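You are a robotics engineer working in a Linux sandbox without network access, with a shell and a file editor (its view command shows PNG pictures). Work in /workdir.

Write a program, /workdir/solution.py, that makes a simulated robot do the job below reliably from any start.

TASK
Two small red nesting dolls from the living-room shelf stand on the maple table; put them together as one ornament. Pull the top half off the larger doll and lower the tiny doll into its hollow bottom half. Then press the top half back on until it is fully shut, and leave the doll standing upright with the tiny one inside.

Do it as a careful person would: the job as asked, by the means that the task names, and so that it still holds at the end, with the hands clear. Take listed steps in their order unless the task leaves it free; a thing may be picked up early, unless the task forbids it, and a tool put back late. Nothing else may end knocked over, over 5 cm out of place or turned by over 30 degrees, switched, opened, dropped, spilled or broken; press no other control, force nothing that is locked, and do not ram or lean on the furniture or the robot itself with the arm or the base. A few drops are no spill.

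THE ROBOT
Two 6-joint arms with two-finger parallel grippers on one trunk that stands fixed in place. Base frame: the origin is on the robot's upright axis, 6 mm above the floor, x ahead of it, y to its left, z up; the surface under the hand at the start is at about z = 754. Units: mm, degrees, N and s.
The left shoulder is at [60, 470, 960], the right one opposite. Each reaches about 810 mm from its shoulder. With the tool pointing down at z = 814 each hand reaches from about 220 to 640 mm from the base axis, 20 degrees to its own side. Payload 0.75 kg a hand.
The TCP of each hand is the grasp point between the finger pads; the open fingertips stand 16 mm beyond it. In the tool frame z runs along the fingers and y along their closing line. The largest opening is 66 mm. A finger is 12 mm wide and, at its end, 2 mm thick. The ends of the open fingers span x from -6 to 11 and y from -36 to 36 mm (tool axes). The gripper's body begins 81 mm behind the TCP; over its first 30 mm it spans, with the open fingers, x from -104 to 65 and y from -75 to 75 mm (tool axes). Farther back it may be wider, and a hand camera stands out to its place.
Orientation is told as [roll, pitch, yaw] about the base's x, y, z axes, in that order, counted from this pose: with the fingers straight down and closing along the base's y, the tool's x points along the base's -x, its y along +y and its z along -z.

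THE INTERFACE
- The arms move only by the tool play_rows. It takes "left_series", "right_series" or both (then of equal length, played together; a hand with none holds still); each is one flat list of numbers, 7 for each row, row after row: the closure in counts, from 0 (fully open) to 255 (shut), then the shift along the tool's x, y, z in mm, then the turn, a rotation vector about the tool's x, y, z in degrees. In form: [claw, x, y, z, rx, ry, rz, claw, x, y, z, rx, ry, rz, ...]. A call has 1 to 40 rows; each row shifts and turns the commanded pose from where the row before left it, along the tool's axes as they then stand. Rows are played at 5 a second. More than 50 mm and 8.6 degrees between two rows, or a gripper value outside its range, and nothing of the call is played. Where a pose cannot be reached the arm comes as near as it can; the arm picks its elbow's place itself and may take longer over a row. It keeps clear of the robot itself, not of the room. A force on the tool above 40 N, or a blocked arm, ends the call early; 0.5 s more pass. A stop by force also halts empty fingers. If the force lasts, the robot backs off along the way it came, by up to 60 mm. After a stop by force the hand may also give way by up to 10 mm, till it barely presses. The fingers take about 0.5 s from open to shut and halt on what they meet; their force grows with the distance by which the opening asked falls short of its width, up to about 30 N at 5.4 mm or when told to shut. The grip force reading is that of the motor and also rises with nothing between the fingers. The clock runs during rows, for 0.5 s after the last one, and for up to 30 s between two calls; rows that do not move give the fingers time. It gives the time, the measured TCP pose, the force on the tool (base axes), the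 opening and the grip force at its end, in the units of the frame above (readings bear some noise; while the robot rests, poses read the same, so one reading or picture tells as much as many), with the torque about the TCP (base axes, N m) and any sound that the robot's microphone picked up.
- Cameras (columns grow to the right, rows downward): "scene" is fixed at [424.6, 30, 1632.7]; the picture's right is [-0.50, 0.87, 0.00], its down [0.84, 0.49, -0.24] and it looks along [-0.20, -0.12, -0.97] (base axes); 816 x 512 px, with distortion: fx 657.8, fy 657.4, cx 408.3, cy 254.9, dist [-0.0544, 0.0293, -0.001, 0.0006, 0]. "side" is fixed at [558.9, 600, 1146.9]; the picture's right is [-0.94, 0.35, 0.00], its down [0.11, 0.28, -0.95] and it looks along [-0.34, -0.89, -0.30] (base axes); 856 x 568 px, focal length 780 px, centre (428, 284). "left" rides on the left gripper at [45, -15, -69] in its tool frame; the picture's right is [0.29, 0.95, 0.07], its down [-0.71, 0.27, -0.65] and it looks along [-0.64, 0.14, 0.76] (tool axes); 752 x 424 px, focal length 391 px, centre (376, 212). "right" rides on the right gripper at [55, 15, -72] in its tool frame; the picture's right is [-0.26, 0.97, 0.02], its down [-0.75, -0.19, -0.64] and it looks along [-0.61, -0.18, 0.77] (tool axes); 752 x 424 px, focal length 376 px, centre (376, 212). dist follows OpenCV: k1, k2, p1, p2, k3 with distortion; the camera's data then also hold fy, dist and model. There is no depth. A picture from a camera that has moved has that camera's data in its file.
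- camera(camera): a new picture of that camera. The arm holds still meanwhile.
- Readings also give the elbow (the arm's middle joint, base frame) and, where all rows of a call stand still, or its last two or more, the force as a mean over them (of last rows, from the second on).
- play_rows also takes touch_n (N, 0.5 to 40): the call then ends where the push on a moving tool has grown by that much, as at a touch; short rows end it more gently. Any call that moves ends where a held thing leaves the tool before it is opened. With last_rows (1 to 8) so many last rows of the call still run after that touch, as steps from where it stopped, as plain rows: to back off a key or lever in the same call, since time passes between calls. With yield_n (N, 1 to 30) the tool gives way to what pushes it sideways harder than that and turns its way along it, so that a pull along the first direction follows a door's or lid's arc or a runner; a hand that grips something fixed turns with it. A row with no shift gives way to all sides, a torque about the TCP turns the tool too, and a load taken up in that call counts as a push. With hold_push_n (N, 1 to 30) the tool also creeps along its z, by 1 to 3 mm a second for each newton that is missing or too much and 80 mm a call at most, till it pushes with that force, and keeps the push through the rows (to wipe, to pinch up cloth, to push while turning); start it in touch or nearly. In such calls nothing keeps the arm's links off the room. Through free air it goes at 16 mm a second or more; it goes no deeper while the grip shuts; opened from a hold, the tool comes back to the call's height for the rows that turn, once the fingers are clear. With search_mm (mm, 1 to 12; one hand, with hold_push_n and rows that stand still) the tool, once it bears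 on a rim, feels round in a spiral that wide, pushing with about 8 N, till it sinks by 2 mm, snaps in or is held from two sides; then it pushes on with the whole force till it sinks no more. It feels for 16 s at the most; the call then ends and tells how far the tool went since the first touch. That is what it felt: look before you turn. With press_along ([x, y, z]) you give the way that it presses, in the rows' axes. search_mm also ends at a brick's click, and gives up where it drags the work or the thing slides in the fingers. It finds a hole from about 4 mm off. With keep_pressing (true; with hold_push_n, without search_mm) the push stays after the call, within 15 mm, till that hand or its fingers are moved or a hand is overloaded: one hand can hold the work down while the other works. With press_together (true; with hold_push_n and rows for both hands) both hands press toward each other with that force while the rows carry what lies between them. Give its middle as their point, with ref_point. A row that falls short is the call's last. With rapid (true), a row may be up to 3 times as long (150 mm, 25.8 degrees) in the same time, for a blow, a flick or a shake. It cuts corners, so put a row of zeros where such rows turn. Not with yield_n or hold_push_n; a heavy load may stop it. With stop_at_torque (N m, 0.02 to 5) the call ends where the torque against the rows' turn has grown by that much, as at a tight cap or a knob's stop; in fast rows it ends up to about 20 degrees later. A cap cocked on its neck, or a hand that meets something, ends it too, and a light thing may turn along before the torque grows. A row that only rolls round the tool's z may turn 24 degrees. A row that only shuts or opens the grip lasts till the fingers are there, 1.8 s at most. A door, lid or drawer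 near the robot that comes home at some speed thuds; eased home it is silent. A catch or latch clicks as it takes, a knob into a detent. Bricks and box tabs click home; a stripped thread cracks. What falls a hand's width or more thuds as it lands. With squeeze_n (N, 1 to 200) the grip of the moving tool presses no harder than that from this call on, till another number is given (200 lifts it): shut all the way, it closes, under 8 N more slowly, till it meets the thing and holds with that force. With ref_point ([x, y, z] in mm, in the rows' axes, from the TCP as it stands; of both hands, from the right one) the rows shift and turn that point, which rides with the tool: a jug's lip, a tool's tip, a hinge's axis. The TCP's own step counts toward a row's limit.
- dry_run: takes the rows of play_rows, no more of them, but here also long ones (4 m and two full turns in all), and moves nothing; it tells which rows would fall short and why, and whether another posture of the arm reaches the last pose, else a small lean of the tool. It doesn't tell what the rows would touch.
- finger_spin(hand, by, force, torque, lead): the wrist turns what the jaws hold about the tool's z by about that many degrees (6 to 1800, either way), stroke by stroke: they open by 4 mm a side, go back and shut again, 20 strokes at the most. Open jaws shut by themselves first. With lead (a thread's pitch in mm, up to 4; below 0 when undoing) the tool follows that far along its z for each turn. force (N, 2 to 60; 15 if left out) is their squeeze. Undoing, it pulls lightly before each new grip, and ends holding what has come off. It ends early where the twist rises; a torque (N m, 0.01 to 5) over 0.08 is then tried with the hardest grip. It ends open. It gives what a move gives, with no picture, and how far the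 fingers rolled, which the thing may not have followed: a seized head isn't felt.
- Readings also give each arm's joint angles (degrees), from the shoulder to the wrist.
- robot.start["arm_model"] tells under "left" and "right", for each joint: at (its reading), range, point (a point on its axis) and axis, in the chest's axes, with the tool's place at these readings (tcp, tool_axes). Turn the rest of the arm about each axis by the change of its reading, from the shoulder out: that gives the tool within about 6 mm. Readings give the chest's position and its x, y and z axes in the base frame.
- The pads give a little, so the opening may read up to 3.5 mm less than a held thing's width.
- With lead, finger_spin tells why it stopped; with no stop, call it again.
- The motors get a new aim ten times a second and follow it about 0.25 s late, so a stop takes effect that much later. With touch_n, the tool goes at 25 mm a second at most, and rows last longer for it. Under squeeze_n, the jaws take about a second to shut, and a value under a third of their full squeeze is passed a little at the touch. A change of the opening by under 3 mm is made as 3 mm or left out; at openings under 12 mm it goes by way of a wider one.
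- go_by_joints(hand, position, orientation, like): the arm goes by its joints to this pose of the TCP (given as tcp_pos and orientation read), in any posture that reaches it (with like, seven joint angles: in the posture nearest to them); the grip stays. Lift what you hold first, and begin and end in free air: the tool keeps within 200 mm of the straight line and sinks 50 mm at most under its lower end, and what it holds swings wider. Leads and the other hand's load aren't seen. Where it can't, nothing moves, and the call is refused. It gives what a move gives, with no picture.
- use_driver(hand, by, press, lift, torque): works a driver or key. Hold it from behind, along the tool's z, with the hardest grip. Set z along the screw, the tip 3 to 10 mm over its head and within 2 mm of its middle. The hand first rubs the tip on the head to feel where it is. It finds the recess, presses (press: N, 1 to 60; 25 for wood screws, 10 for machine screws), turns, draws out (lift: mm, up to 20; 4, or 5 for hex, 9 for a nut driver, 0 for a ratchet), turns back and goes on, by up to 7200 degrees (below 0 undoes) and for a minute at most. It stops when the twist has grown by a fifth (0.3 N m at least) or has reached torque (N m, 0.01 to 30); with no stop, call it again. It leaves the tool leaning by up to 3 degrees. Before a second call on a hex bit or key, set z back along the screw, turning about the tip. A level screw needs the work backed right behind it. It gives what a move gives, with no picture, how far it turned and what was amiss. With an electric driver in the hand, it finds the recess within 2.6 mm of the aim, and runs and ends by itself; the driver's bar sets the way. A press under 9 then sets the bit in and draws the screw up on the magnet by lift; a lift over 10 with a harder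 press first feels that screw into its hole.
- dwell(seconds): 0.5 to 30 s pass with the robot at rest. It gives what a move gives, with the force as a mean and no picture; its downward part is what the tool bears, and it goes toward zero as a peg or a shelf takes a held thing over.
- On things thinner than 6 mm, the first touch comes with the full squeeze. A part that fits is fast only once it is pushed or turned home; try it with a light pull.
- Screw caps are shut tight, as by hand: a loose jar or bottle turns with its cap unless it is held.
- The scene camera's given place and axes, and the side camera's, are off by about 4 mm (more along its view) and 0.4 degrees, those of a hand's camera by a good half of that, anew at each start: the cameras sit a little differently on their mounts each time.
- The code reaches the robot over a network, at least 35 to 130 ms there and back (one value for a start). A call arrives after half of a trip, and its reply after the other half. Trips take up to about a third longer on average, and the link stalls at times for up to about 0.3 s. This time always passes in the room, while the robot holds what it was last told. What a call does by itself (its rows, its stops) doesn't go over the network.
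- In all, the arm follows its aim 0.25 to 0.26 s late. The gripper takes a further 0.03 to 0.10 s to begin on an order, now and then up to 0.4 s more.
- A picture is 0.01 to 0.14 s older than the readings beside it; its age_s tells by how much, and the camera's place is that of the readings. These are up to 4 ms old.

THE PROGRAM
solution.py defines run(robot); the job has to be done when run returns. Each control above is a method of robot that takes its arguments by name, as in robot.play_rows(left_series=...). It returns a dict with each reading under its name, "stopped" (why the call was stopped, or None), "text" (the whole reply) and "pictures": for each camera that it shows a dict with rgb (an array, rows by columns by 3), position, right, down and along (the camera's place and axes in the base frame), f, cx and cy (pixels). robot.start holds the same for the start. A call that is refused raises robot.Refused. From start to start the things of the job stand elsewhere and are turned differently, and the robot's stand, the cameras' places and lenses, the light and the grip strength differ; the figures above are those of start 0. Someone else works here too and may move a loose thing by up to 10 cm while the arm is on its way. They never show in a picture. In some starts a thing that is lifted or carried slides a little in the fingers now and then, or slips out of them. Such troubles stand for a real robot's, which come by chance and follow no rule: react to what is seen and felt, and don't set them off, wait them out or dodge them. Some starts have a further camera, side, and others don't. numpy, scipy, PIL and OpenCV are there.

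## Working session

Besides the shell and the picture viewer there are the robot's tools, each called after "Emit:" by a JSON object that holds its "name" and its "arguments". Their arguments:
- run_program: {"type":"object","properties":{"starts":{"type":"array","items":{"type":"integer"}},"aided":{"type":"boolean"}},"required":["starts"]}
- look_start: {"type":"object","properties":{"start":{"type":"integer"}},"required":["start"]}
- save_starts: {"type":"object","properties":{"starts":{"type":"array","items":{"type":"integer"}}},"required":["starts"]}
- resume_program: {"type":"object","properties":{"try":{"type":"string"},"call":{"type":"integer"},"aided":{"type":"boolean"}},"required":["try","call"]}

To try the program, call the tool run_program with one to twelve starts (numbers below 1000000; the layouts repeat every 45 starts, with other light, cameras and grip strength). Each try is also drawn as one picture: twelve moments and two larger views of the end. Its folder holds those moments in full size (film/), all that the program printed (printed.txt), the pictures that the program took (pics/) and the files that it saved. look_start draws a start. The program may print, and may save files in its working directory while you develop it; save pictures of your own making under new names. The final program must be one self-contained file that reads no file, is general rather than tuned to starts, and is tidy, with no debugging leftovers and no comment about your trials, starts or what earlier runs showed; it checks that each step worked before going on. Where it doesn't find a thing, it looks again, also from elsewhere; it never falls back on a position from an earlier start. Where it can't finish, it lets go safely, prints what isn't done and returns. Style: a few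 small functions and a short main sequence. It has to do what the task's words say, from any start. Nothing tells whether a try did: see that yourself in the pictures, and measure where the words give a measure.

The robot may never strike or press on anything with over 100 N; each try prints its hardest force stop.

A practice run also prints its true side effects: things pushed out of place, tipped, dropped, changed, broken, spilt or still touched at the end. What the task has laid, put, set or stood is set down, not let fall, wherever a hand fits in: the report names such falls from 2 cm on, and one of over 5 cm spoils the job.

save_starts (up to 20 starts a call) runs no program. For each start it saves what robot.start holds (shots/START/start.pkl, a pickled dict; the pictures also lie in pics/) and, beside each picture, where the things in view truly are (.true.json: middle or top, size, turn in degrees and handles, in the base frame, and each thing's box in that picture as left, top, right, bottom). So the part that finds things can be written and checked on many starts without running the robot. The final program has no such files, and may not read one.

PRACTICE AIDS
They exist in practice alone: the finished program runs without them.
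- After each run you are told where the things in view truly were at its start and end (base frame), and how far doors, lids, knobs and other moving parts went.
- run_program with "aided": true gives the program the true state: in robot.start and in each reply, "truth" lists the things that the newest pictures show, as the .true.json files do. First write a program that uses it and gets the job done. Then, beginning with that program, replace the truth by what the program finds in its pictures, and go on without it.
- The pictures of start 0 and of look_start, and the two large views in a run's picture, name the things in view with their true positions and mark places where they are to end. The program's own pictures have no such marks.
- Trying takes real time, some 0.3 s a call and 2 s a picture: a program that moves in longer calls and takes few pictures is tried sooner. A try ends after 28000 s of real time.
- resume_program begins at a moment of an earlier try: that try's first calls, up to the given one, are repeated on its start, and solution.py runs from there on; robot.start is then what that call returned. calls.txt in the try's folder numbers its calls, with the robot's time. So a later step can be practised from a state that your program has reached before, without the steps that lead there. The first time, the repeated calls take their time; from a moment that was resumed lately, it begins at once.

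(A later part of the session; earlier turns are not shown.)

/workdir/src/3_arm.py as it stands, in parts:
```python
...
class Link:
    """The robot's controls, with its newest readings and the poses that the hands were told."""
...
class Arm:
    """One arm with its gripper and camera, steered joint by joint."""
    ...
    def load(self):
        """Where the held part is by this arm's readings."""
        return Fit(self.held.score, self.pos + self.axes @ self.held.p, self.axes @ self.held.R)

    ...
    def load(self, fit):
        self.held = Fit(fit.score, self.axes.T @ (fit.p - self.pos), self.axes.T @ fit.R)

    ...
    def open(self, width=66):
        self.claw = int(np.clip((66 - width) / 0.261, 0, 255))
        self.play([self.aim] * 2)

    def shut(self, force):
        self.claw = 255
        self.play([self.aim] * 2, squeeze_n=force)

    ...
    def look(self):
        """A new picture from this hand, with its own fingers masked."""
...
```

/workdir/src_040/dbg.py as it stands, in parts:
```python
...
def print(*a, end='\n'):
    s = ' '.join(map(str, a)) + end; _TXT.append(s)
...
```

```bash
cd /workdir && cat src/1_head.py src/3_arm.py
```

```text
"""Nests the tiny doll in the larger one.

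One hand, the holder, keeps the larger doll's bottom half (the cup) still. The other, the worker,
pulls the top off, stands it aside, lowers the tiny doll into the cup and presses the top back on.
The arms' readings are too coarse for this, so each step is guided and checked by fitting the
dolls' shape to pictures. Units: mm, degrees and N.
"""
from collections import namedtuple
from contextlib import suppress
from itertools import product

import cv2
import numpy as np
from numpy.linalg import norm
from scipy.interpolate import PchipInterpolator
from scipy.ndimage import binary_fill_holes, map_coordinates
from scipy.optimize import linear_sum_assignment
from scipy.spatial.transform import Rotation

UP = np.array([0.0, 0.0, 1.0])
FLAT = np.array([1.0, 1.0, 0.0])
LEVEL = np.eye(3)


class Trouble(Exception):
    """A step did not work."""


def unit(v):
    return v / norm(v, axis=-1, keepdims=True)


def cheapest(options):
    return min(options, key=lambda option: option[0])


def turn(axes, degrees):
    return Rotation.from_euler(axes, degrees, degrees=True).as_matrix()


def azimuth(R):
    """Where the z axis points to, seen from above."""
    return np.degrees(np.arctan2(R[1, 2], R[0, 2]))


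def rotvec(R):
    return Rotation.from_matrix(R).as_rotvec(degrees=True)


def matrix(vector):
    return Rotation.from_rotvec(vector, degrees=True).as_matrix()


# ---------------------------------------------------------------- moving

FLANGE = np.array([[0, 0, 1.0], [0, 1, 0], [-1, 0, 0]])
UPPER_ARM, FOREARM, HAND = np.array([59.55, 0, 300]), 300.0, 199.75
PAD_GIVE = 0.8  # in a light grip the opening reads so much too small
TIP = np.array([9.0, 0, 16])  # the fingertips' lower corner (tool axes)

# Per joint: the lead that its aim needs against weight and friction, and its N m per degree.
SAG = np.array([0, -0.65, 0.06, -0.1, -0.25, 0])
FRICTION = np.array([0.18, 1.3, 0.38, 0.12, 0.19, 0.15])
STIFFNESS = np.array([3.8, 2.5, 5, 0.5, 4, 1])


def attitude(heading, pitch):
    """Axes of a tool that points along a heading, so far below level, with its camera beneath."""
    return turn("ZY", [heading, pitch]) @ FLANGE


class Link:
    """The robot's controls, with its newest readings and the poses that the hands were told."""

    def __init__(self, robot, listener):
        self.robot, self.listener = robot, listener
        self.reading, self.aims = dict(robot.start), {}

    def call(self, control, **arguments):
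        try:
            reply = getattr(self.robot, control)(**arguments)
        except self.robot.Refused as refusal:
            raise Trouble(f"the robot refused: {refusal}")
        self.reading.update(reply)
        self.listener(str(reply.get("heard")))
        if reply.get("stopped"):
            self.aims = {hand: aim for hand, aim in self.aims.items()
                         if f"{hand}_series" not in arguments and f"{hand} hand" not in reply["stopped"]}
            raise Trouble(reply["stopped"])
        return reply

    def picture(self, camera):
        return self.call("camera", camera=camera)["pictures"][camera]


class Arm:
    """One arm with its gripper and camera, steered joint by joint."""

    def __init__(self, link, name):
        self.link, self.name, self.reading = link, name, link.reading
        self.side = 1 if name == "right" else -1
        self.mirror = np.array([self.side, 1, 1, self.side, 1, self.side])
        self.shoulder = np.array([60, -470.0 * self.side, 960])
        self.part = self.held = None  # what the hand holds, and its fit in the tool's axes
        self.failures = []  # places and headings at which a grip went wrong
        self.claw, self.sag, self.practice = 0, SAG.copy(), np.zeros(6)
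        # How the room appears shifted and tilted to this arm, whose readings are not true.
        self.bias, self.tilt = np.zeros(3), LEVEL
        self.camera_shift = self.calibrate()

    @property
    def pos(self):
        return np.array(self.reading[self.name + "_tcp_pos"])

    @property
    def axes(self):
        return turn("xyz", self.reading[self.name + "_orientation"]) * [-1, 1, -1]

    @property
    def heading(self):
        return azimuth(self.axes)

    @property
    def aim(self):
        return self.link.aims.get(self.name) or (self.pos, self.axes)

    @property
    def width(self):
        return self.reading[self.name + "_grip_width"]

    @property
    def joints(self):
        return self.ik(self.pos, self.axes, np.delete(self.reading[self.name + "_joint angles"], 2))

    @property
    def load(self):
        """Where the held part is by this arm's readings."""
        return Fit(self.held.score, self.pos + self.axes @ self.held.p, self.axes @ self.held.R)

    @load.setter
    def load(self, fit):
        self.held = Fit(fit.score, self.axes.T @ (fit.p - self.pos), self.axes.T @ fit.R)

    def fk(self, q):
        q = q * self.mirror
        upper = turn("ZY", q[:2])
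        fore = upper @ turn("Y", q[2] - 90)
        hand = fore @ turn("XYX", q[3:])
        return self.shoulder + upper @ UPPER_ARM + FOREARM * fore[:, 0] + HAND * hand[:, 0], hand @ FLANGE

    def ik(self, p, R, like=None):
        """Joint angles for a pose, or the outstretched arm for one that is too far off."""
        wrist, upper = p - HAND * R[:, 2] - self.shoulder, norm(UPPER_ARM)
        far = min(norm(wrist), upper + FOREARM - 0.1)
        swing, lean, crook = np.degrees(np.arctan2([wrist[1], norm(wrist[:2]), UPPER_ARM[0]],
                                                   [wrist[0], wrist[2], UPPER_ARM[2]]))
        lift = lean - crook - np.degrees(np.arccos((upper**2 + far**2 - FOREARM**2) / (2 * upper * far)))
        elbow = crook + np.degrees(np.arccos((far**2 - upper**2 - FOREARM**2) / (2 * upper * FOREARM)))
        fore = turn("ZY", [swing, lift + elbow - 90])
        hand = Rotation.from_matrix(fore.T @ R @ FLANGE.T).as_euler("XYX", degrees=True)
        q = np.r_[swing, lift, elbow, hand] * self.mirror
        flipped = np.r_[q[:3], q[3] % 360 - 180, -q[4], q[5] % 360 - 180]
        return flipped if like is not None and norm(flipped - like) < norm(q - like) else q

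    def jacobian(self):
        """The TCP's mm per degree of each joint."""
        q = self.joints
        return np.array([self.fk(q + d)[0] - self.fk(q - d)[0] for d in 0.5 * np.eye(6)]).T

    def play(self, poses, **options):
        """Plays one row for each pose."""
        for first in range(0, len(poses), 40):
            (at, axes), rows = self.aim, []
            for p, R in poses[first:first + 40]:
                shift, spin = (axes.T @ (p - at)).round(1), rotvec(axes.T @ R).round(2)
                rows += [self.claw, *shift.tolist(), *spin.tolist()]
                at, axes = at + axes @ shift, axes @ matrix(spin)
            self.link.call("play_rows", **{self.name + "_series": rows}, **options)
            self.link.aims[self.name] = at, axes

    def path(self, first, last, count):
        """Poses along a line between two postures. The hand stays level, and pitches down on the
        way to spare the wrist a flip; where that doesn't help, it turns as its joints do."""
        swing = [self.fk(q) for q in np.linspace(first, last, count + 1)]
        line = np.linspace(swing[0][0], swing[-1][0], count + 1)
        ends = [Rotation.from_matrix(swing[k][1] @ FLANGE.T).as_euler("ZXY", degrees=True) for k in (0, -1)]
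        bow = np.outer(np.sin(np.linspace(0, np.pi, count + 1)), (0, 0, 1))
        paths = [(35, list(zip(line, [R for _, R in swing])))]
        for dip in range(0, 50, 10):
            poses = list(zip(line, turn("ZXY", np.linspace(*ends, count + 1) + dip * bow) @ FLANGE))
            jump = abs(np.diff([self.ik(*pose) for pose in poses], axis=0)).max()
            paths.append((max(jump, 10) + 0.3 * dip, poses))
        return cheapest(paths)[1]

    def step(self, change, pace=10, push=0, free=True):
        """Turns the joints by `change`, at `pace` mm a row, bearing down with `push` newtons.

        Moves through free air teach it how far each joint sags."""
        q = self.joints
        lead = self.sag + FRICTION * np.tanh(change / 0.05)
        load = -push * np.degrees(self.jacobian()[2]) / 1000 / STIFFNESS
        count = int(max(norm(self.fk(q + change)[0] - self.pos) / pace, norm(change) / 6)) + 1
        poses = self.path(q + lead + load, q + lead + load + change, count)
        if count > 4:  # on a long way the shoulder may turn back, and its friction with it
            postures = np.array([self.ik(*pose) for pose in poses])
            way = np.tanh(np.gradient(postures[:, 1]) / 0.1)
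            postures[:, 1] += self.sag[1] + FRICTION[1] * way - lead[1]
            poses = [self.fk(posture) for posture in postures]
        self.play(spaced([self.aim] + poses[count == 1:]) + poses[-1:])
        if free:
            moved = abs(change) > 0.1
            self.sag += moved * (q + change - self.joints) / np.minimum(self.practice + 1, 6)
            self.sag, self.practice = np.clip(self.sag, SAG - 2, SAG + 2), self.practice + moved

    def nudge(self, shift, **options):
        """A small shift that leaves the sticky shoulder joint where it is."""
        weights = np.array([0.5, 0, 0.7, 1, 1, 0])
        J = self.jacobian() * weights
        self.step(weights * (J.T @ np.linalg.solve(J @ J.T + 0.3 * LEVEL, shift)), **options)

    def go(self, p, R, pace=30, **options):
        self.step(self.ik(p, R) - self.joints, pace, **options)

    def reach(self, p, R, within=0.9):
        """Goes to a pose nearby and corrects until the readings agree."""
        for _ in range(10):
            if norm(p - self.pos) > 5 or norm(rotvec(R.T @ self.axes)) > 2:
                self.go(p, R, 10)
            elif norm(p - self.pos) > within:
                self.nudge(p - self.pos)
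        if norm(p - self.pos) > within + 8:
            raise Trouble(f"the {self.name} hand cannot get to {p.round()}")

    def bear(self, push):
        """Stays where it is and bears down with so many newtons."""
        self.step(np.zeros(6), push=push, free=False)

    def open(self, width=66):
        self.claw = int(np.clip((66 - width) / 0.261, 0, 255))
        self.play([self.aim] * 2)

    def shut(self, force):
        self.claw = 255
        self.play([self.aim] * 2, squeeze_n=force)

    def let_go(self):
        """Opens the fingers a little and backs the hand away."""
        self.open(self.width + 14)
        self.part = self.held = None
        for up, pace in ((10, 5), (25, 15)):
            self.go(self.pos - 25 * self.axes[:, 2] + up * UP, self.axes, pace)

    def calibrate(self):
        """The error in the camera's given place (tool axes), from how it sees the open fingers."""
        view, points, normals = View(self.reading["pictures"][self.name]), [], []
        for side, corner in product((-1, 1), (0, 1, 3)):
            a, b = (FINGER[corner:corner + 2] * [1, side, 1]) @ self.axes.T + self.pos
            points.append(a + np.linspace(0.15, 0.85, 10)[:, None] * (b - a))
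            normals.append(side * unit(np.cross(b - a, points[-1] - view.eye)))
        points, normals = np.vstack(points), np.vstack(normals)
        band, fits = np.zeros(len(points), bool), []
        for shift in np.outer((0, -4, 4, -8, 8), view.axes[2]):
            shift += view.slide(points + shift, normals, band, 35)
            for window in (16, 12, 8, 5, 3):
                miss, J, _ = view.edges(points + shift, normals, band, window)
                shift += robust_solve(J, miss, window, np.full(3, 0.05))
            fits.append(Fit((abs(miss) < 1.1).mean(), shift, LEVEL))
        return -self.axes.T @ best(fits).p

    def look(self):
        """A new picture from this hand, with its own fingers masked."""
        view = View(self.link.picture(self.name), self.axes @ self.camera_shift)
        finger = FINGER - [0, 33 - self.width / 2, 0]
        finger[[0, 4]] += [[1], [0.7]] * (finger[[0, 4]] - finger[[1, 3]])
        for side in (-1, 1):
            view.hide((finger * [1, side, 1]) @ self.axes.T + self.pos)
        return view


def spaced(poses):
    """The poses after the first, with more put in where one row would be too long."""
    filled = []
    for (p0, R0), (p1, R1) in zip(poses, poses[1:]):
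        spin = rotvec(R0.T @ R1)
        count = int(max(norm(p1 - p0) / 45, norm(spin) / 8)) + 1
        filled += [(p0 + t * (p1 - p0), R0 @ matrix(t * spin)) for t in np.arange(1, count + 1) / count]
    return filled
```

```bash
cd /workdir && cat src/2_vis.py src/4_plan.py
```

```text
# ---------------------------------------------------------------- seeing

# The dolls' profile, in parts of their height.
HEIGHTS = np.r_[np.linspace(0, 0.95, 20), 0.98, 0.995, 1]
RADII = np.array([.21, .2264, .2415, .2562, .2698, .2796, .2848, .287, .2862, .2826, .2768, .269,
                  .257, .2418, .229, .2199, .2121, .2008, .1797, .1356, .0863, .043, 0])
ARC = np.r_[0, np.cumsum(np.hypot(np.diff(HEIGHTS), np.diff(RADII)))]
PROFILE = PchipInterpolator(ARC, np.c_[RADII, HEIGHTS])
BELLY, SEAM, LIP, GOLD_BANDS = 2 * RADII.max(), 0.451, 0.053, (0.064, 0.633)
MOUTH_RADIUS, MOUTH_HEIGHT = 0.222, 0.51
CIRCLE = np.array([[np.cos(a), np.sin(a), 0] for a in np.arange(0, 2 * np.pi, 0.09)])

# A part's size against the larger doll, its stretch of the profile, and its tilt when it lies.
Part = namedtuple("Part", "name scale low high lying")
DOLL, TINY = Part("larger doll", 1, 0, 1, 92), Part("tiny doll", 0.654, 0, 1, 98)
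TOP, CUP = Part("top half", 1, SEAM, 1, 106), Part("bottom half", 1, 0, SEAM, 80)

# How well a part matches a picture (0 to 1), the middle of its base and its axes.
Fit = namedtuple("Fit", "score p R")

# Corners of a fully open finger as the hand's camera sees it (tool axes).
FINGER = np.array([[-13.6, 36.8, -20.3], [-0.55, 33.2, 16], [9.05, 33.2, 16], [9.05, 35.8, 16],
                   [16.5, 51.4, -20.3]])


def flanks(eye, part):
    """Points and normals where the line of sight grazes a part of unit size."""
    ends = np.interp([part.low + 0.02, part.high - 0.002], HEIGHTS, ARC)
    arc = np.linspace(*ends, int(60 * (part.high - part.low)))
    (r, z), (dr, dz) = PROFILE(arc).T, unit(PROFILE(arc, 1)).T
    graze = (r * dz - (z - eye[2]) * dr) / (dz * norm(eye[:2]))
    r, z, dr, dz, graze = np.tile(np.array([r, z, dr, dz, graze])[:, abs(graze) < 1], 2)
    a = np.arctan2(eye[1], eye[0]) + np.arccos(graze) * np.repeat([1, -1], len(r) // 2)
    return np.c_[r * np.cos(a), r * np.sin(a), z], np.c_[dz * np.cos(a), dz * np.sin(a), -dr]


def ring(eye, z, side, radius=None):
    """Points and normals of a ring round a part: its near side (1), its far side (-1) or all (0).

    The normals of a side point toward the part's base, and those of a whole ring outward."""
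    arc = np.interp(z, HEIGHTS, ARC)
    points, (dr, dz) = (radius or PROFILE(arc)[0]) * CIRCLE + z * UP, unit(PROFILE(arc, 1))
    shown = side * ((dz * CIRCLE - dr * UP) * unit(eye - points)).sum(1) >= 0.1 * abs(side)
    return points[shown], (side or 1) * unit(np.cross(points - eye, np.cross(UP, CIRCLE)))[shown]


def outline(eye, part, size, p, R):
    """Points of a part's visible edges and bands, their normals, and which lie on a band."""
    size = size * part.scale
    eye = R.T @ (eye - p) / size + part.low * UP
    beneath = eye[2] < (0.15 if part == TOP else 0)
    edges = [flanks(eye, part), ring(eye, part.low, -1 if beneath else 1)]
    if part == TOP and beneath:
        edges.append(ring(eye, SEAM, 1))
    if part == CUP:
        points, normals = ring(eye, SEAM, 1)
        edges.append((points, -normals))
        if eye[2] > 1:
            edges.append(ring(eye, MOUTH_HEIGHT, 0, MOUTH_RADIUS))
    bands = [ring(eye, z, 1) for z in GOLD_BANDS if part.low < z < part.high]
    points, normals = map(np.vstack, zip(*edges, *bands))
    on_band = np.arange(len(points)) >= sum(len(edge) for edge, _ in edges)
    return (points - part.low * UP) * size @ R.T + p, normals @ R.T, on_band


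def raised(fit, height):
    return fit._replace(p=fit.p + height * fit.R[:, 2])


def stands(R):
    return R[2, 2] > 0.7


def best(fits):
    return max(fits, key=lambda fit: fit.score)


def robust_solve(J, miss, window, stiffness, prior=0):
    """Least squares for J x = miss that discounts outliers and leans toward a prior."""
    x = np.zeros(J.shape[1])
    for spread in window / np.array([2, 3, 4]):
        weighted = J.T * (miss <= window) / (1 + ((miss - J @ x) / spread) ** 2)
        x = np.linalg.solve(weighted @ J + np.diag(stiffness), weighted @ miss + stiffness * prior)
    return x


class View:
    """A picture with its camera. A doll is darker or redder than whatever lies behind it."""

    def __init__(self, picture, shift=0):
        self.eye = np.array(picture["position"]) + shift
        self.axes = np.array([picture[k] for k in ("right", "down", "along")])
        self.f = picture["f"]
        self.lens = (np.array([[self.f, 0, picture["cx"] - 0.5],
                               [0, picture.get("fy", self.f), picture["cy"] - 0.5], [0, 0, 1]]),
                     np.float64(picture.get("dist", [0] * 5)))
        r, g, _ = cv2.split(cv2.GaussianBlur(np.float32(picture["rgb"]), (0, 0), 0.8))
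        self.light, self.red = np.maximum(1.3 * g - 0.3 * r, -5), r - g
        self.redness = np.log((r + 15) / (g + 15))
        self.tone = cv2.GaussianBlur(np.log(g + 15) - 1.5 * self.redness, (0, 0), 2)
        self.free = np.ones(r.shape, np.uint8)

    def project(self, points):
        local = (np.atleast_2d(points) - self.eye) @ self.axes.T
        return cv2.projectPoints(local, np.zeros(3), np.zeros(3), *self.lens)[0][:, 0]

    def at_height(self, pixel, z):
        ray = np.r_[cv2.undistortPoints(np.float64([[pixel]]), *self.lens)[0, 0], 1] @ self.axes
        return self.eye + ray * (z - self.eye[2]) / min(ray[2], -0.01)

    def hide(self, corners):
        polygon = [cv2.convexHull(self.project(corners).round().astype(np.int32))]
        cv2.fillPoly(self.free, polygon, 0)
        cv2.polylines(self.free, polygon, True, 0, 11)

    def slide(self, points, normals, band, window):
        """The shift across the view, within so many pixels, that best lays an outline on edges."""
        at = self.project(points)
        n = unit(self.project(points + 0.1 * normals) - at)
        at, n = np.r_[at - 2 * n * band[:, None], (at + 2 * n)[band]], np.r_[n, -n[band]]
        pad = 2 * window + 2
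        slope = np.array(np.gradient(self.tone)[::-1])
        slope *= self.free / (np.hypot(*slope) + 0.04)
        slope = np.pad(slope, [(0, 0), (pad, pad), (pad, pad)])
        near = ((at > -window) & (at < np.array(self.free.shape[::-1]) + window)).all(1)
        votes = np.zeros((2 * window + 1,) * 2, np.float32)
        for (x, y), (a, b) in zip(at[near].round().astype(int) + pad, n[near].tolist()):
            patch = slope[:, y - window:y + window + 1, x - window:x + window + 1]
            votes += a * patch[0] + b * patch[1]
        pixels = np.array(cv2.minMaxLoc(votes)[3]) - window
        return pixels @ self.axes[:2] * ((points.mean(0) - self.eye) @ self.axes[2]) / self.f

    def edges(self, points, normals, band, window):
        """For each point: pixels to its edge, pixels per mm of shift, and whether it is in view."""
        at = self.project(points)
        n = unit(self.project(points + 0.1 * normals) - at)
        steps = np.arange(-window - 3, window + 3.01, 0.25)
        probes = np.moveaxis(at[:, None] + steps[:, None] * n[:, None], 2, 0)[::-1]
        light, red = (map_coordinates(m, probes, order=1, mode="nearest")
                      for m in (self.light, self.red))
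        free = map_coordinates(self.free, probes, order=0)[:, 12:-12] > 0
        ridge = light[:, 12:-12] - np.maximum(light[:, 24:], light[:, :-24])
        darker, redder = light[:, 16:-8] - light[:, 8:-16], red[:, 8:-16] - red[:, 16:-8]
        step = np.max([darker, -darker / 2, redder], axis=0)
        strength = np.where(band[:, None], 1.5 * ridge, step) * free
        peaks = strength * (strength >= np.maximum(cv2.dilate(strength, np.ones((1, 9))), 5))
        merit = peaks / (peaks + 10) * (2 - (steps[12:-12] / window) ** 2)
        seen = free[:, free.shape[1] // 2]
        miss = np.where(seen & peaks.any(1), steps[12:-12][merit.argmax(1)], 1e3)
        J = np.stack([10 * ((self.project(points + 0.1 * d) - at) * n).sum(1) for d in LEVEL], 1)
        return miss, J, seen

    def refine(self, part, size, p, R, windows=(9, 6, 4, 3, 2, 3)):
        """Settles a part's pose on the nearby edges."""
        expected, stiffness = R, np.repeat([0.01, 0.9, 0.9 if stands(R) else 0.02], [3, 2, 1])
        for window in windows:
            points, normals, band = outline(self.eye, part, size, p, R)
            if len(points) < 10 or (p - self.eye) @ self.axes[2] < 30:
                return Fit(0, p, R)
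            miss, J, seen = self.edges(points, normals, band, window)
            J = np.c_[J, np.radians(np.cross(points - p, J))]
            x = robust_solve(J, miss, window, stiffness, np.r_[0, 0, 0, rotvec(expected @ R.T)])
            p, R = p + x[:3], matrix(x[3:]) @ R
        return Fit((abs(miss) < 1.1).sum() / max(seen.sum(), min(0.6 * len(seen), 75)), p, R)

    def fit(self, part, size, p, R, doubt, rise=np.inf):
        """The best pose of a part within about `doubt` mm of p, and within `rise` of its height."""
        half = R[:, 2] * size * part.scale * (part.high - part.low) / 2
        sight, fits = p + half - self.eye, [Fit(0, p, R), self.refine(part, size, p, R)]
        depths = int(doubt / norm(sight) / 0.06) + 1
        for k in range(-depths, depths + 1):
            guess = p + sight * (1.06 ** k - 1)
            for window in (int(doubt * self.f / norm(sight)), 8):
                guess = guess + self.slide(*outline(self.eye, part, size, guess, R), window)
            fits.append(self.refine(part, size, guess, R))
        return best(fit for fit in fits if norm(fit.p - p) < 1.5 * doubt + 5 and abs(fit.p - p)[2] < rise)

    def crack(self, size, top):
        """Width times darkness of the line under the top's rim, which all but vanishes when shut."""
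        x, y, _ = top.R.T @ (self.eye - top.p)
        a, z = np.meshgrid(np.arctan2(y, x) + np.linspace(-0.9, 0.9, 90), np.arange(-4, 3, 0.1))
        r = size * np.interp(SEAM, HEIGHTS, RADII)
        wall = np.dstack([r * np.cos(a), r * np.sin(a), z]).reshape(-1, 3) @ top.R.T + top.p
        shade = map_coordinates(self.light + 1.3 * self.red, self.project(wall).T[::-1], order=1)
        shade = np.log(shade.reshape(len(z), 9, -1).mean(2) + 5)
        return np.median(cv2.morphologyEx(shade, cv2.MORPH_BLACKHAT, np.ones((31, 1))).sum(0)) / 10

    def redness_at(self, points):
        return map_coordinates(self.redness, self.project(points).T[::-1], order=1)

    def shows_head(self, place):
        """Whether a place is clearly redder than what is round it."""
        inner, outer = (self.redness_at(place + r * CIRCLE @ self.axes).mean() for r in (3, 14))
        print("   head %.2f" % (inner - outer))  # DEBUG
        return inner > outer + 0.06

    def clutter(self, place):
        """A cost that grows as the table round a place is less evenly coloured."""
        around = [place + (x, y, 0) for x, y in product(range(-25, 26, 5), repeat=2)]
        return min((self.redness_at(around).std() / 0.08) ** 2, 3)

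    def heads(self, z):
        """Place and diameter of each small, dark red spot at about that height, roundest first."""
        blurred = cv2.GaussianBlur(self.redness, (0, 0), 3.5)
        excess = cv2.morphologyEx(blurred, cv2.MORPH_TOPHAT, np.ones((61, 61), np.uint8))
        peaks = (blurred == cv2.dilate(blurred, np.ones((15, 15), np.uint8))) & (excess > 0.1)
        grid, found = np.mgrid[-30:31, -30:31], []
        r = np.hypot(*grid)
        for peak in np.argwhere(peaks & (self.free > 0)):
            scale = self.f / ((self.at_height(peak[::-1], z) - self.eye) @ self.axes[2])
            pixels = peak[:, None, None] + scale * grid
            redness, light = (cv2.medianBlur(map_coordinates(m, pixels, order=1, mode="nearest"), 5)
                              for m in (self.redness, self.light))
            core, ring = r < 5, abs(r - 27) < 3
            redness -= np.median(redness[ring])
            contrast, mottle = np.median(redness[core]), np.percentile(abs(redness[ring]), 60)
            shade = np.median(light[core]) / max(np.median(light[ring]), 1)
            if scale > 0.3 and 0.11 < contrast < 0.62 and mottle < 0.1 and shade < 0.78:
                labels = cv2.connectedComponents(np.uint8(redness > contrast / 2), connectivity=4)[1]
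                spot = binary_fill_holes(labels == np.bincount(labels[core])[1:].argmax() + 1)
                diameter = 2 * np.sqrt(spot.sum() / np.pi)
                spread = np.sqrt(8 * grid[:, spot].var(axis=1).sum()) / diameter
                place = self.at_height(pixels[::-1, spot].mean(1), z)
                if 11 < diameter < 33 and spread < 1.4 and all(norm(place - s[1]) > 12 for s in found):
                    found.append((spread + 0.1 * shade, place, diameter))
        return [spot[1:] for spot in sorted(found, key=lambda spot: spot[0])]


# ---------------------------------------------------------------- planning

WORKER_PITCH, HOLDER_PITCH = 44, 36
BODY_FRONT = 255  # the least x for the gripper's body near the table
HEADINGS = range(-120, 121, 5)
# Discs (distance behind the fingertips, radius) that cover a hand, and what of it is as low as
# the dolls when its tips are at the table or at the seam.
WHOLE_HAND = np.array([(0, 26), (30, 42), (75, 72), (115, 60)])
HAND_AT_TABLE = np.array([(0, 26), (30, 40), (50, 46), (100, 24)])
HAND_AT_SEAM = np.array([(0, 22), (25, 26), (60, 14), (100, 18)])
NOTHING = np.zeros((0, 3))
# Where the two arms' reaches overlap.
MEETING_PLACES = list(product((400, 450, 500), (-80, -40, 0, 40, 80)))

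Plan = namedtuple("Plan", "cost worker holder place heading holder_heading")


def footprint(place, heading, shape):
    return np.c_[place[:2] - shape[:, :1] * turn("z", heading)[:2, 0], shape[:, 1]]


def disc(place, radius):
    return NOTHING if place is None else np.array([[*place[:2], radius]])


def crowding(a, b):
    """A cost that grows as two sets of discs come closer than 20 mm."""
    gap = (norm(a[:, None, :2] - b[:, :2], axis=2) - a[:, 2:] - b[:, 2]).min(initial=20)
    return (2 - gap / 10) ** 2


def strain_at(arm, p, R):
    """A cost that grows as a pose nears the arm's limits or the robot's body."""
    far, q = norm(p - HAND * R[:, 2] - arm.shoulder), abs(arm.ik(p, R))
    excess = np.maximum(0, [(far - 560) / 18, (far - 590) / 3, (280 - far) / 15, (25 - q[4]) / 10,
                            (q[4] - 85) / 5, (q[3] - 120) / 10, (q[5] - 150) / 5,
                            (BODY_FRONT - (p - 110 * R[:, 2])[0]) / 8])
    return excess @ excess


def strain(arm, place, heading, pitch):
    """The cost of a grip at a place; it grows where such a grip has failed."""
    R = attitude(heading, pitch)
    failed = sum(norm(place - where) < 25 and abs(heading - how) < 12 for where, how in arm.failures)
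    return strain_at(arm, place + 20 * UP - R @ TIP, R) + (heading / 100) ** 2 + 2 * failed


def easiest_heading(worker, place, things, holder_hand, liked=None):
    """Cost and heading of the worker's best grip at a place, among things and the other hand."""
    return min((strain(worker, place, heading, WORKER_PITCH)
                + crowding(footprint(place, heading, HAND_AT_TABLE), things)
                + crowding(footprint(place, heading, WHOLE_HAND), holder_hand)
                + (0 if liked is None else abs(heading - liked) / 60), heading)
               for heading in HEADINGS)


def plan_at(place, worker, holder, other):
    """The best way for the hands to face each other at a place, their cameras' views crossing."""
    plans = []
    for heading in HEADINGS:
        facing = heading - 150 * worker.side
        if facing in HEADINGS:
            cost = (strain(worker, place, heading, WORKER_PITCH)
                    + strain(holder, place, facing, HOLDER_PITCH)
                    + crowding(footprint(place, heading, HAND_AT_SEAM), disc(other, 9))
                    + crowding(footprint(place, facing, WHOLE_HAND), disc(other, 12)))
            plans.append((cost, heading, facing))
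    cost, heading, facing = min(plans)
    if other is not None:
        cost += easiest_heading(worker, other, disc(place, 17), footprint(place, facing, WHOLE_HAND))[0]
    return Plan(cost, worker, holder, place, heading, facing)


def plan_lying(arms, place, bearing, things):
    """Cost, arm, roll and pitch of the best grip on a lying part whose head points to that bearing."""
    options = []
    for arm, roll, pitch in product(arms, (0, 180), range(54, 130, 12)):
        R = attitude(bearing, pitch) @ turn("z", roll)
        hand = np.c_[place[:2] - np.outer((0, 40), R[:2, 2]), (24, 30)]
        cost = strain_at(arm, place + 25 * UP, R) + crowding(hand, things)
        options.append((cost + (abs(pitch - 126) / 8 if roll == 0 and pitch > 110 else 8), arm, roll, pitch))
    return cheapest(options)


def make_plan(arms, doll, other, meeting_places):
    """Who does what, and where: at the doll's own place, unless that is cramped or out of reach."""
    plans = []
    for place in [doll] + [np.r_[xy, doll[2]] for xy in meeting_places]:
        for worker, holder in (arms, arms[::-1]):
            fetch = easiest_heading(worker, doll, disc(other, 11), NOTHING)[0]
            detour = 0 if place is doll else 6 + fetch + norm(place - doll) / 100
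            if all(detour < plan.cost for plan in plans):
                plan = plan_at(place, worker, holder, other)
                plans.append(plan._replace(cost=plan.cost + detour))
    return cheapest(plans)


def plan_in_turn(arms, cup, other):
    """Who does what where the worker takes the other part before the holder comes to the cup."""
    plans = [plan_at(cup, worker, holder, None) for worker, holder in (arms, arms[::-1])]
    fetches = [easiest_heading(plan.worker, other, disc(cup, 17), NOTHING)[0] for plan in plans]
    return cheapest(plan._replace(cost=plan.cost + fetch) for plan, fetch in zip(plans, fetches))
```

```bash
cd /workdir && cat src/dbg.py; cat mk.sh; cat L; cat ed.py; ./L 47.14 'pic 30' 10
```

```text
# ======== development logging only
import pickle as _pk, traceback as _tb
np.set_printoptions(precision=1, suppress=True, linewidth=200, floatmode='fixed')
_LOG = []; _print = print; _TXT = []
def print(*a, end='\n'):
    s = ' '.join(map(str, a)) + end; _TXT.append(s)
def _truth(t):
    return ' '.join('%s%s/%d' % (x['name'][:3], [int(c) for c in x['centre']], x.get('tilt', -1)) for x in t or [] if 'doll' in x['name'])
def _wrap(cls, name, fn):
    old = getattr(cls, name); setattr(cls, name, lambda s, *a, **k: fn(old, s, *a, **k))
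def _play(old, s, poses, **k):
    try: old(s, poses, **k)
    finally:
        r = s.reading
        print('      .', s.name[0], r['time_s'], s.pos, 'lead', s.ik(*s.aim, s.joints) - s.joints, 'w', s.width, 'F', np.array(r[s.name + '_force']).round().astype(int))
def _call(old, s, c, **k):
    r = old(s, c, **k)
    if r.get('heard'): print('  HEARD', r['heard'], r['time_s'])
    return r
_wrap(Link, 'call', _call)
def _view(old, s, picture, shift=0):
    old(s, picture, shift); s.log = dict(pic=picture, shift=shift, hide=[], fits=[], n=len(_LOG), truth=_TR[0]); _LOG.append(s.log)
    print('      . pic', s.log['n'], _truth(_TR[0]))
def _hide(old, s, c): s.log['hide'].append(c); old(s, c)
def _fit(old, s, part, size, p, R, doubt, *a):
    f = old(s, part, size, p, R, doubt, *a); s.log['fits'].append((tuple(part), size, p, R, doubt, tuple(f)))
    print('      . fit', part.name, '%.2f' % f.score, f.p, 'moved', f.p - p, 'tilt', rotvec(f.R)[:2], 'H %.1f' % size); return f
def _stage(name):
    def fn(old, s, *a, **k):
        print(' >', name, *[x.name if hasattr(x, 'name') else np.round(x, 1) for x in a if not isinstance(x, (Fit, list))]); r = old(s, *a, **k)
        if name == 'take': print('   took H %.1f w %.1f' % (s.size, a[0].width), 'bias', a[0].bias)
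        return r
    return fn
_TR = [None]; DBG = []
_mp = make_plan
def make_plan(*a):
    p = _mp(*a); print(' plan %.1f' % p.cost, p.worker.name, p.place, p.heading, p.holder_heading); return p
_wrap(Arm, 'play', _play); _wrap(View, '__init__', _view); _wrap(View, 'hide', _hide); _wrap(View, 'fit', _fit)
for _n in 'take pull set_down hover carry finish press seat find right recover bring stand_up'.split():
    if hasattr(Job, _n): _wrap(Job, _n, _stage(_n))
class _Robot:
    def __init__(s, r): s._r = r
    def __getattr__(s, k): return getattr(s._r, k)
    def camera(s, **k):
        r = s._r.camera(**k); _TR[0] = r.get('truth'); return r
_run = run
def run(robot):
    try: _run(_Robot(robot))
    except Exception: print(_tb.format_exc())
    T = ''.join(_TXT); open('log.txt', 'w').write(T); _pk.dump(_LOG, open('log.pkl', 'wb'))
    _print('\n'.join(l for l in T.split('\n') if l and (l[0] != ' ' or l.startswith('  HEARD') or l.startswith('  File'))).replace('  HEARD ', '').replace('; the commanded pose is now the measured one', '').replace('\n', '; ')[-420:])
#!/bin/bash
# mk.sh: development build; mk.sh final: the tidy file alone
cd /workdir
if [ "$1" = final ]; then cat src/[1-5]_*.py | grep -v '# DEBUG' > solution.py; else cat src/[1-5]_*.py $1 src/dbg.py > solution.py; fi
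python3 -m py_compile solution.py && wc -l solution.py
#!/bin/bash
# L run.start [from-pattern] : short log
r=${1%.*}; s=${1#*.}; f=/workdir/runs/$(printf %03d $r)_start$s/log.txt
if [ -n "$2" ]; then sed -n "/$2/,\$p" $f; else cat $f; fi | if [ -n "$3" ]; then head -$3 | sed 's/lead \[[^]]*\]//'; else grep -v '^      \.'; fi | sed 's/  */ /g; s/\[ /[/g; s/, /,/g' | cut -c1-190
def sub(f,a,b):
    f='/workdir/src/'+{1:'1_head',2:'2_vis',3:'3_arm',4:'4_plan',5:'5_job',6:'dbg'}[f]+'.py'
    s=open(f).read(); assert s.count(a)==1,(f,a,s.count(a)); open(f,'w').write(s.replace(a,b))
def swap(f,name,new):
    """replace a whole def"""
    import re
    f='/workdir/src/'+{1:'1_head',2:'2_vis',3:'3_arm',4:'4_plan',5:'5_job',6:'dbg'}[f]+'.py'
    L=open(f).read().split('\n'); I=[i for i,l in enumerate(L) if re.match(r' *def %s\(' % name,l)]; assert len(I)==1,(name,I)
    i=I[0]; ind=len(L[i])-len(L[i].lstrip()); j=i+1
    while j<len(L) and (not L[j].strip() or len(L[j])-len(L[j].lstrip())>ind): j+=1
    while not L[j-1].strip(): j-=1
    L[i:j+(not new)]=new.strip('\n').split('\n') if new else []; open(f,'w').write('\n'.join(L))
 . pic 30 sec[411,8,769]/1 sma[411,8,804]/2 top[335,-32,770]/0
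 . pic 31 sec[411,8,769]/1 sma[411,8,804]/2 top[335,-32,770]/0
 . fit tiny doll 0.60 [409.5 9.3 782.6] moved [0.1 1.2 -0.5] tilt [0.9 3.8] H 54.0
Trouble: the tiny doll has slid in the right hand
 > recover
 . pic 32 sec[411,8,769]/1 sma[411,8,804]/2 top[335,-32,770]/0
 survey
 > set_down [483.4 -33.4 760.0] 75
 > carry [483.1 -37.0 754.5] 75 48
 . r 131.9 [410.0 2.1 837.1] w 18.6 F [0 2 -9]
```

```bash
cd /workdir && ./L 47.33 | head -40; ./L 47.33 'take left' 60
```

```text
 > find tiny doll larger doll
 survey [571 -675 28] [568 -613 18] tin [568 -612] lar [571 -674]
 plan 13.1 right [500.0 -80.0 760.0] 75 -75
 > take right larger doll [571.4 -674.9 760.0] 10
 caliper right 33.0 H 58.9
 caliper right 33.6 H 59.9
 light larger doll -0.8
 took H 59.9 w 32.2 bias [-5.3 -4.6 -0.3]
 > set_down [500.0 -80.0 760.0] 75
 > carry [494.7 -84.6 759.7] 75 58
 > take left larger doll [500.0 -80.0 760.0] -75
 HEARD pop,thud,thud 102.1
 light larger doll -4.2
Trouble: the left hand has no good hold of the larger doll
 > recover
 > set_down [571.4 -674.9 760.0] 10
 > carry [564.5 -681.5 754.1] 10 58
 > find tiny doll larger doll
 survey [573 -674 27] [568 -613 18] tin [568 -612] lar [572 -674]
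 plan 13.2 right [450.0 -80.0 760.0] 70 -80
 > take right larger doll [572.9 -674.5 760.0] 10
 light larger doll -2.2
 took H 59.9 w 30.8 bias [-5.5 -12.8 -28.7]
 > set_down [450.0 -80.0 760.0] 70
 > carry [444.5 -92.8 731.3] 70 58
 > take left larger doll [450.0 -80.0 760.0] -80
Trouble: the left camera does not show the larger doll where it should be
 > recover
 > set_down [571.4 -674.9 760.0] 10
 > carry [565.0 -688.4 727.7] 10 58
 > find tiny doll larger doll
 survey [575 -679 27] [568 -613 18] tin [568 -612] lar [575 -679]
 plan 13.3 right [450.0 -80.0 760.0] 70 -80
 > take right larger doll [575.4 -679.4 760.0] 5
Trouble: the right camera does not show the larger doll where it should be
 > recover
 > find tiny doll
 survey [568 -613 18] tin [568 -612]
 > take right tiny doll [568.2 -612.6 760.0] 10
Trouble: the tiny doll is not where it was
 > take left larger doll [500.0 -80.0 760.0] -75
 . l 77.8 [286.8 -33.4 975.1] w 66.1 F [0 1 -1]
 . l 82.8 [479.2 -0.2 852.9] w 66.1 F [-21 19 0]
 . pic 13 sec[494,-86,771]/1 sma[570,-616,782]/0 top[494,-86,799]/1
 . fit larger doll 0.63 [490.7 -91.5 750.4] moved [-9.3 -11.5 -9.6] tilt [-2.9 -0.6] H 59.9
 . l 84.8 [479.4 -0.5 853.0] w 52.1 F [-8 6 2]
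 . l 87.6 [478.6 -56.8 804.5] w 52.1 F [3 -3 4]
 . l 88.6 [480.0 -51.6 804.5] w 52.1 F [15 -16 -9]
 . l 89.6 [478.8 -47.4 797.6] w 52.1 F [2 -1 2]
 . pic 14 sec[494,-86,771]/1 sma[570,-616,782]/0 top[494,-86,799]/1
 . fit larger doll 0.74 [490.3 -89.5 752.1] moved [-0.4 2.0 1.7] tilt [1.3 -1.2] H 59.9
 . l 92.3 [485.1 -83.1 781.7] w 52.1 F [-13 14 9]
 . l 93.3 [487.5 -82.0 781.6] w 52.1 F [3 -3 -3]
 . pic 15 sec[494,-86,771]/1 sma[570,-616,782]/0 top[494,-86,799]/1
 . fit larger doll 0.76 [490.6 -88.4 753.5] moved [0.3 1.1 1.4] tilt [-0.1 -1.1] H 59.9
 . l 94.6 [487.1 -83.1 780.3] w 52.1 F [7 -6 -4]
 . l 96.0 [488.2 -81.8 777.6] w 52.1 F [-3 1 4]
 . pic 16 sec[494,-86,771]/1 sma[570,-616,782]/0 top[494,-86,799]/1
 . fit larger doll 0.72 [490.2 -88.5 753.6] moved [-0.4 -0.1 0.1] tilt [0.1 -0.7] H 59.9
 HEARD pop,thud,thud 102.1
 . l 102.1 [487.0 -81.9 776.4] w 29.4 F [-4 2 4]
 light larger doll -4.2
Trouble: the left hand has no good hold of the larger doll
 > recover
 . l 103.3 [487.3 -81.7 776.4] w 43.4 F [-2 1 2]
 . l 105.7 [483.9 -63.4 803.1] w 43.4 F [15 -17 -11]
 . l 107.3 [476.9 -43.5 844.0] w 43.4 F [13 -14 -10]
 . l 108.9 [475.1 -42.1 889.9] w 43.4 F [-2 2 -8]
 . l 114.3 [299.9 282.2 997.1] w 43.4 F [10 -9 1]
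 . l 115.3 [300.5 282.9 997.3] w 43.4 F [6 -6 2]
 . l 116.3 [300.6 280.3 989.0] w 43.4 F [-5 4 -1]
 > set_down [571.4 -674.9 760.0] 10
 > carry [564.5 -681.5 754.1] 10 58
 . r 118.5 [490.9 -91.6 856.9] w 32.2 F [0 1 -10]
 . r 125.6 [561.2 -680.3 864.7] w 31.9 F [-12 8 4]
 . pic 17 sec[548,-46,19]/76 sma[570,-616,782]/0 top[572,-673,862]/1
 . fit larger doll 0.42 [565.2 -680.5 817.4] moved [-0.5 -0.3 -0.9] tilt [-0.6 0.8] H 59.9
 . r 128.2 [562.4 -683.7 815.5] w 31.9 F [-1 1 5]
 . r 129.2 [561.9 -683.1 812.5] w 31.9 F [-6 4 6]
 . r 131.0 [562.6 -683.8 804.8] w 31.9 F [-1 1 6]
 . r 132.6 [562.5 -683.2 802.1] w 31.9 F [0 -2 5]
 . r 133.6 [562.5 -684.8 802.9] w 31.9 F [6 -2 -6]
 . pic 18 sec[548,-46,19]/76 sma[570,-616,782]/0 top[575,-678,802]/1
 . r 134.9 [562.2 -684.4 802.8] w 45.9 F [-1 2 -5]
 . r 137.3 [547.3 -690.3 834.8] w 45.9 F [13 -8 -10]
 . r 139.1 [531.7 -693.5 883.3] w 45.9 F [12 -8 -7]
 . r 140.1 [534.4 -694.9 895.9] w 45.9 F [2 0 -10]
 . r 145.9 [293.0 -282.3 982.0] w 45.9 F [-8 -8 -4]
 . r 147.1 [292.4 -281.2 982.2] w 66.1 F [-4 -5 -1]
 . r 151.9 [493.6 -700.3 857.7] w 66.1 F [-11 8 2]
 . pic 19 sec[548,-46,19]/76 sma[570,-616,782]/0 top[574,-683,779]/0
 . fit larger doll 0.61 [579.1 -693.7 733.2] moved [11.9 -8.7 -23.2] tilt [-0.4 -2.7] H 59.9
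 . fit larger doll 0.39 [542.1 -698.3 773.7] moved [22.9 -13.3 -0.7] tilt [-5.2 90.3] H 59.9
 . fit larger doll 0.39 [578.0 -697.1 754.7] moved [52.3 11.9 -19.7] tilt [-6.9 92.3] H 59.9
 . fit larger doll 0.33 [580.2 -703.8 755.3] moved [37.0 22.7 -19.1] tilt [-43.6 86.0] H 59.9
 . fit larger doll 0.29 [601.2 -710.9 742.3] moved [34.0 22.0 -32.1] tilt [-66.5 74.3] H 59.9
 . fit larger doll 0.24 [616.9 -716.7 735.6] moved [25.7 9.7 -38.8] tilt [-81.1 61.7] H 59.9
 . fit larger doll 0.40 [648.9 -695.5 735.7] moved [40.2 13.4 -38.7] tilt [-121.5 13.5] H 59.9
 . fit larger doll 0.48 [637.7 -691.9 744.7] moved [22.6 -7.0 -29.7] tilt [126.3 0.4] H 59.9
 . fit larger doll 0.33 [649.9 -686.4 734.9] moved [41.3 -25.4 -39.5] tilt [119.1 17.1] H 59.9
```

```bash
cd /workdir && ls shots/33/pics; python3 -c "
from PIL import Image
ims=[Image.open(f'shots/{s}/pics/000_scene.png') for s in (21,33,39,1)]
w,h=ims[0].size
m=Image.new('RGB',(2*w,2*h))
for i,im in enumerate(ims): m.paste(im,((i%2)*w,(i//2)*h))
m.save('pics/m.png')"; python3 -c "
import json
for s in (21,33):
    print(json.load(open(f'/workdir/shots/{s}/pics/000_scene.true.json')))"
```

```text
000_left.json
000_left.png
000_left.true.json
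000_right.json
000_right.png
000_right.true.json
000_scene.json
000_scene.png
000_scene.true.json
000_side.json
000_side.png
000_side.true.json
{'time_s': 0.0, 'things': [{'name': 'second smallest nesting doll', 'centre': [524.0, -723.0, 777.0], 'size': [34.0, 34.0, 30.0], 'yaw': 52.0, 'tilt': 0, 'foot_top_z': [762.0, 792.0], 'box': [346, 230, 368, 247]}, {'name': 'smallest nesting doll', 'centre': [461.0, -798.0, 781.0], 'size': [23.0, 23.0, 39.0], 'yaw': 155.0, 'tilt': 0, 'foot_top_z': [762.0, 801.0], 'box': [393, 182, 408, 199]}, {'name': 'top of the second smallest nesting doll', 'centre': [524.0, -723.0, 805.0], 'size': [34.0, 34.0, 33.0], 'yaw': 52.0, 'tilt': 0, 'foot_top_z': [789.0, 821.0], 'box': [344, 222, 367, 245]}]}
{'time_s': 0.0, 'things': [{'name': 'second smallest nesting doll', 'centre': [573.0, -672.0, 778.0], 'size': [34.0, 34.0, 30.0], 'yaw': 48.0, 'tilt': 0, 'foot_top_z': [763.0, 793.0], 'box': [314, 342, 336, 357]}, {'name': 'smallest nesting doll', 'centre': [570.0, -616.0, 782.0], 'size': [23.0, 23.0, 39.0], 'yaw': 149.0, 'tilt': 0, 'foot_top_z': [763.0, 802.0], 'box': [333, 369, 347, 386]}, {'name': 'poetry book', 'centre': [457.0, -1043.0, 796.0], 'size': [125.0, 190.0, 18.0], 'yaw': 58.0, 'tilt': 0, 'foot_top_z': [787.0, 805.0], 'box': [253, 108, 370, 180]}, {'name': 'travel book', 'centre': [457.0, -1044.0, 775.0], 'size': [140.0, 210.0, 24.0], 'yaw': 71.0, 'tilt': 0, 'foot_top_z': [763.0, 787.0], 'box': [256, 114, 373, 189]}]}
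```

View /workdir/pics/m.png

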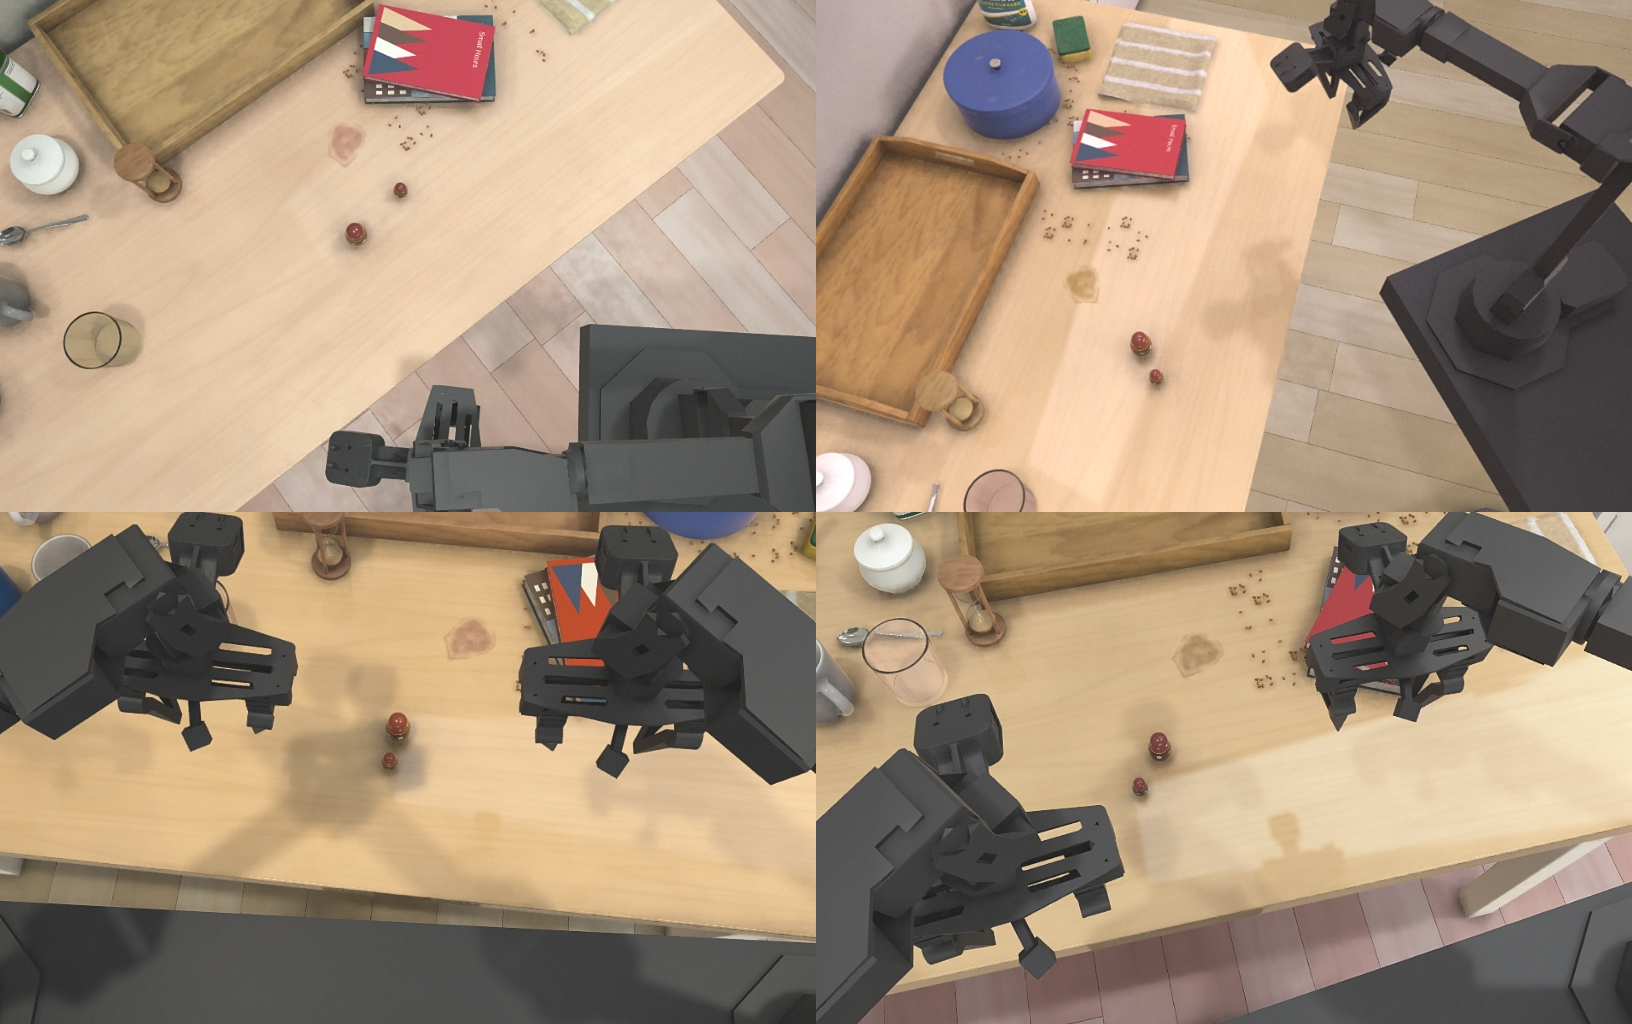

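```bash
cd /workdir && cat x_pull.py; grep -n "" runs/047_start33/calls.txt | awk '$0 ~ / (9[0-9]|10[0-4])\.[0-9]/' | cut -c1-220 | head -12; head -3 runs/047_start33/calls.txt | cut -c1-200
```

```text
def run(robot):
    Arm.calibrate = lambda s: np.zeros(3)
    link = Link(robot, lambda s: None)
    h, w = Arm(link, "left"), Arm(link, "right")
    h.claw = w.claw = 255
    link.aims = dict(right=w.fk(w.joints + [0, -2.1, .4, .6, -.5, -.8]), left=h.fk(h.joints + [0, -.7, .1, .2, .3, 0]))
    p, R = h.aim; p0 = h.pos; q0 = w.pos
    h.look(); w.look()
    for d in (3, -3, 6, -6, 10, -10, 0):
        h.play([(p + d / 2 * R[:, 1], R)] + 2 * [(p + d * R[:, 1], R)])
        print("s", d, (h.pos - p0)[0].round(1), w.width, h.width, round(h.reading["left_force"][0]))
        h.look(); w.look()
72:72 92.3 s play_rows
73:73 93.3 s play_rows
74:74 93.3 s camera
75:75 94.6 s play_rows
76:76 96.0 s play_rows
77:77 96.1 s camera
78:78 102.1 s play_rows
79:79 103.3 s play_rows
1 0.2 s camera
2 1.8 s play_rows
3 5.4 s play_rows
```

```bash
cd /workdir && cat > x_grip.py <<'EOF'

def run(robot):
    Arm.calibrate = lambda s: np.zeros(3)
    link = Link(robot, lambda s: None)
    h, w = Arm(link, "left"), Arm(link, "right")
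    w.claw = 255
    w.look(); h.look()
    h.open(41)
    w.look(); h.look()
    h.shut(200)
    print("w", h.width, w.width, h.pos)
    h.look(); w.look()
EOF
./mk.sh x_grip.py
```

```text
1295 solution.py
```

Emit:
{"name": "resume_program", "arguments": {"try": "047_start33", "call": 77, "aided": true}}

```text
start 33: the program ran to its end; ended at 99 s after 8 calls; force stops 0; side effects: nesting doll was pushed out of place; nesting doll is still touched; nesting doll/cap is still touched; picture: runs/048_start33/film.png
truly, at the start (base frame, mm): second smallest nesting doll middle [573.0, -672.0, 778.0], turned 48.0 degrees; smallest nesting doll middle [570.0, -616.0, 782.0], turned 149.0 degrees; poetry book middle [457.0, -1043.0, 796.0], turned 58.0 degrees; travel book middle [457.0, -1044.0, 775.0], turned 71.0 degrees
truly, at the end (base frame, mm): second smallest nesting doll middle [493.0, -88.0, 770.0], turned 111.0 degrees; smallest nesting doll middle [570.0, -616.0, 782.0], turned 149.0 degrees; top of the second smallest nesting doll middle [495.0, -85.0, 801.0], turned 111.0 degrees
pop 99.0; w 33.0 31.9 [486.9 -81.8 775.9]
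```

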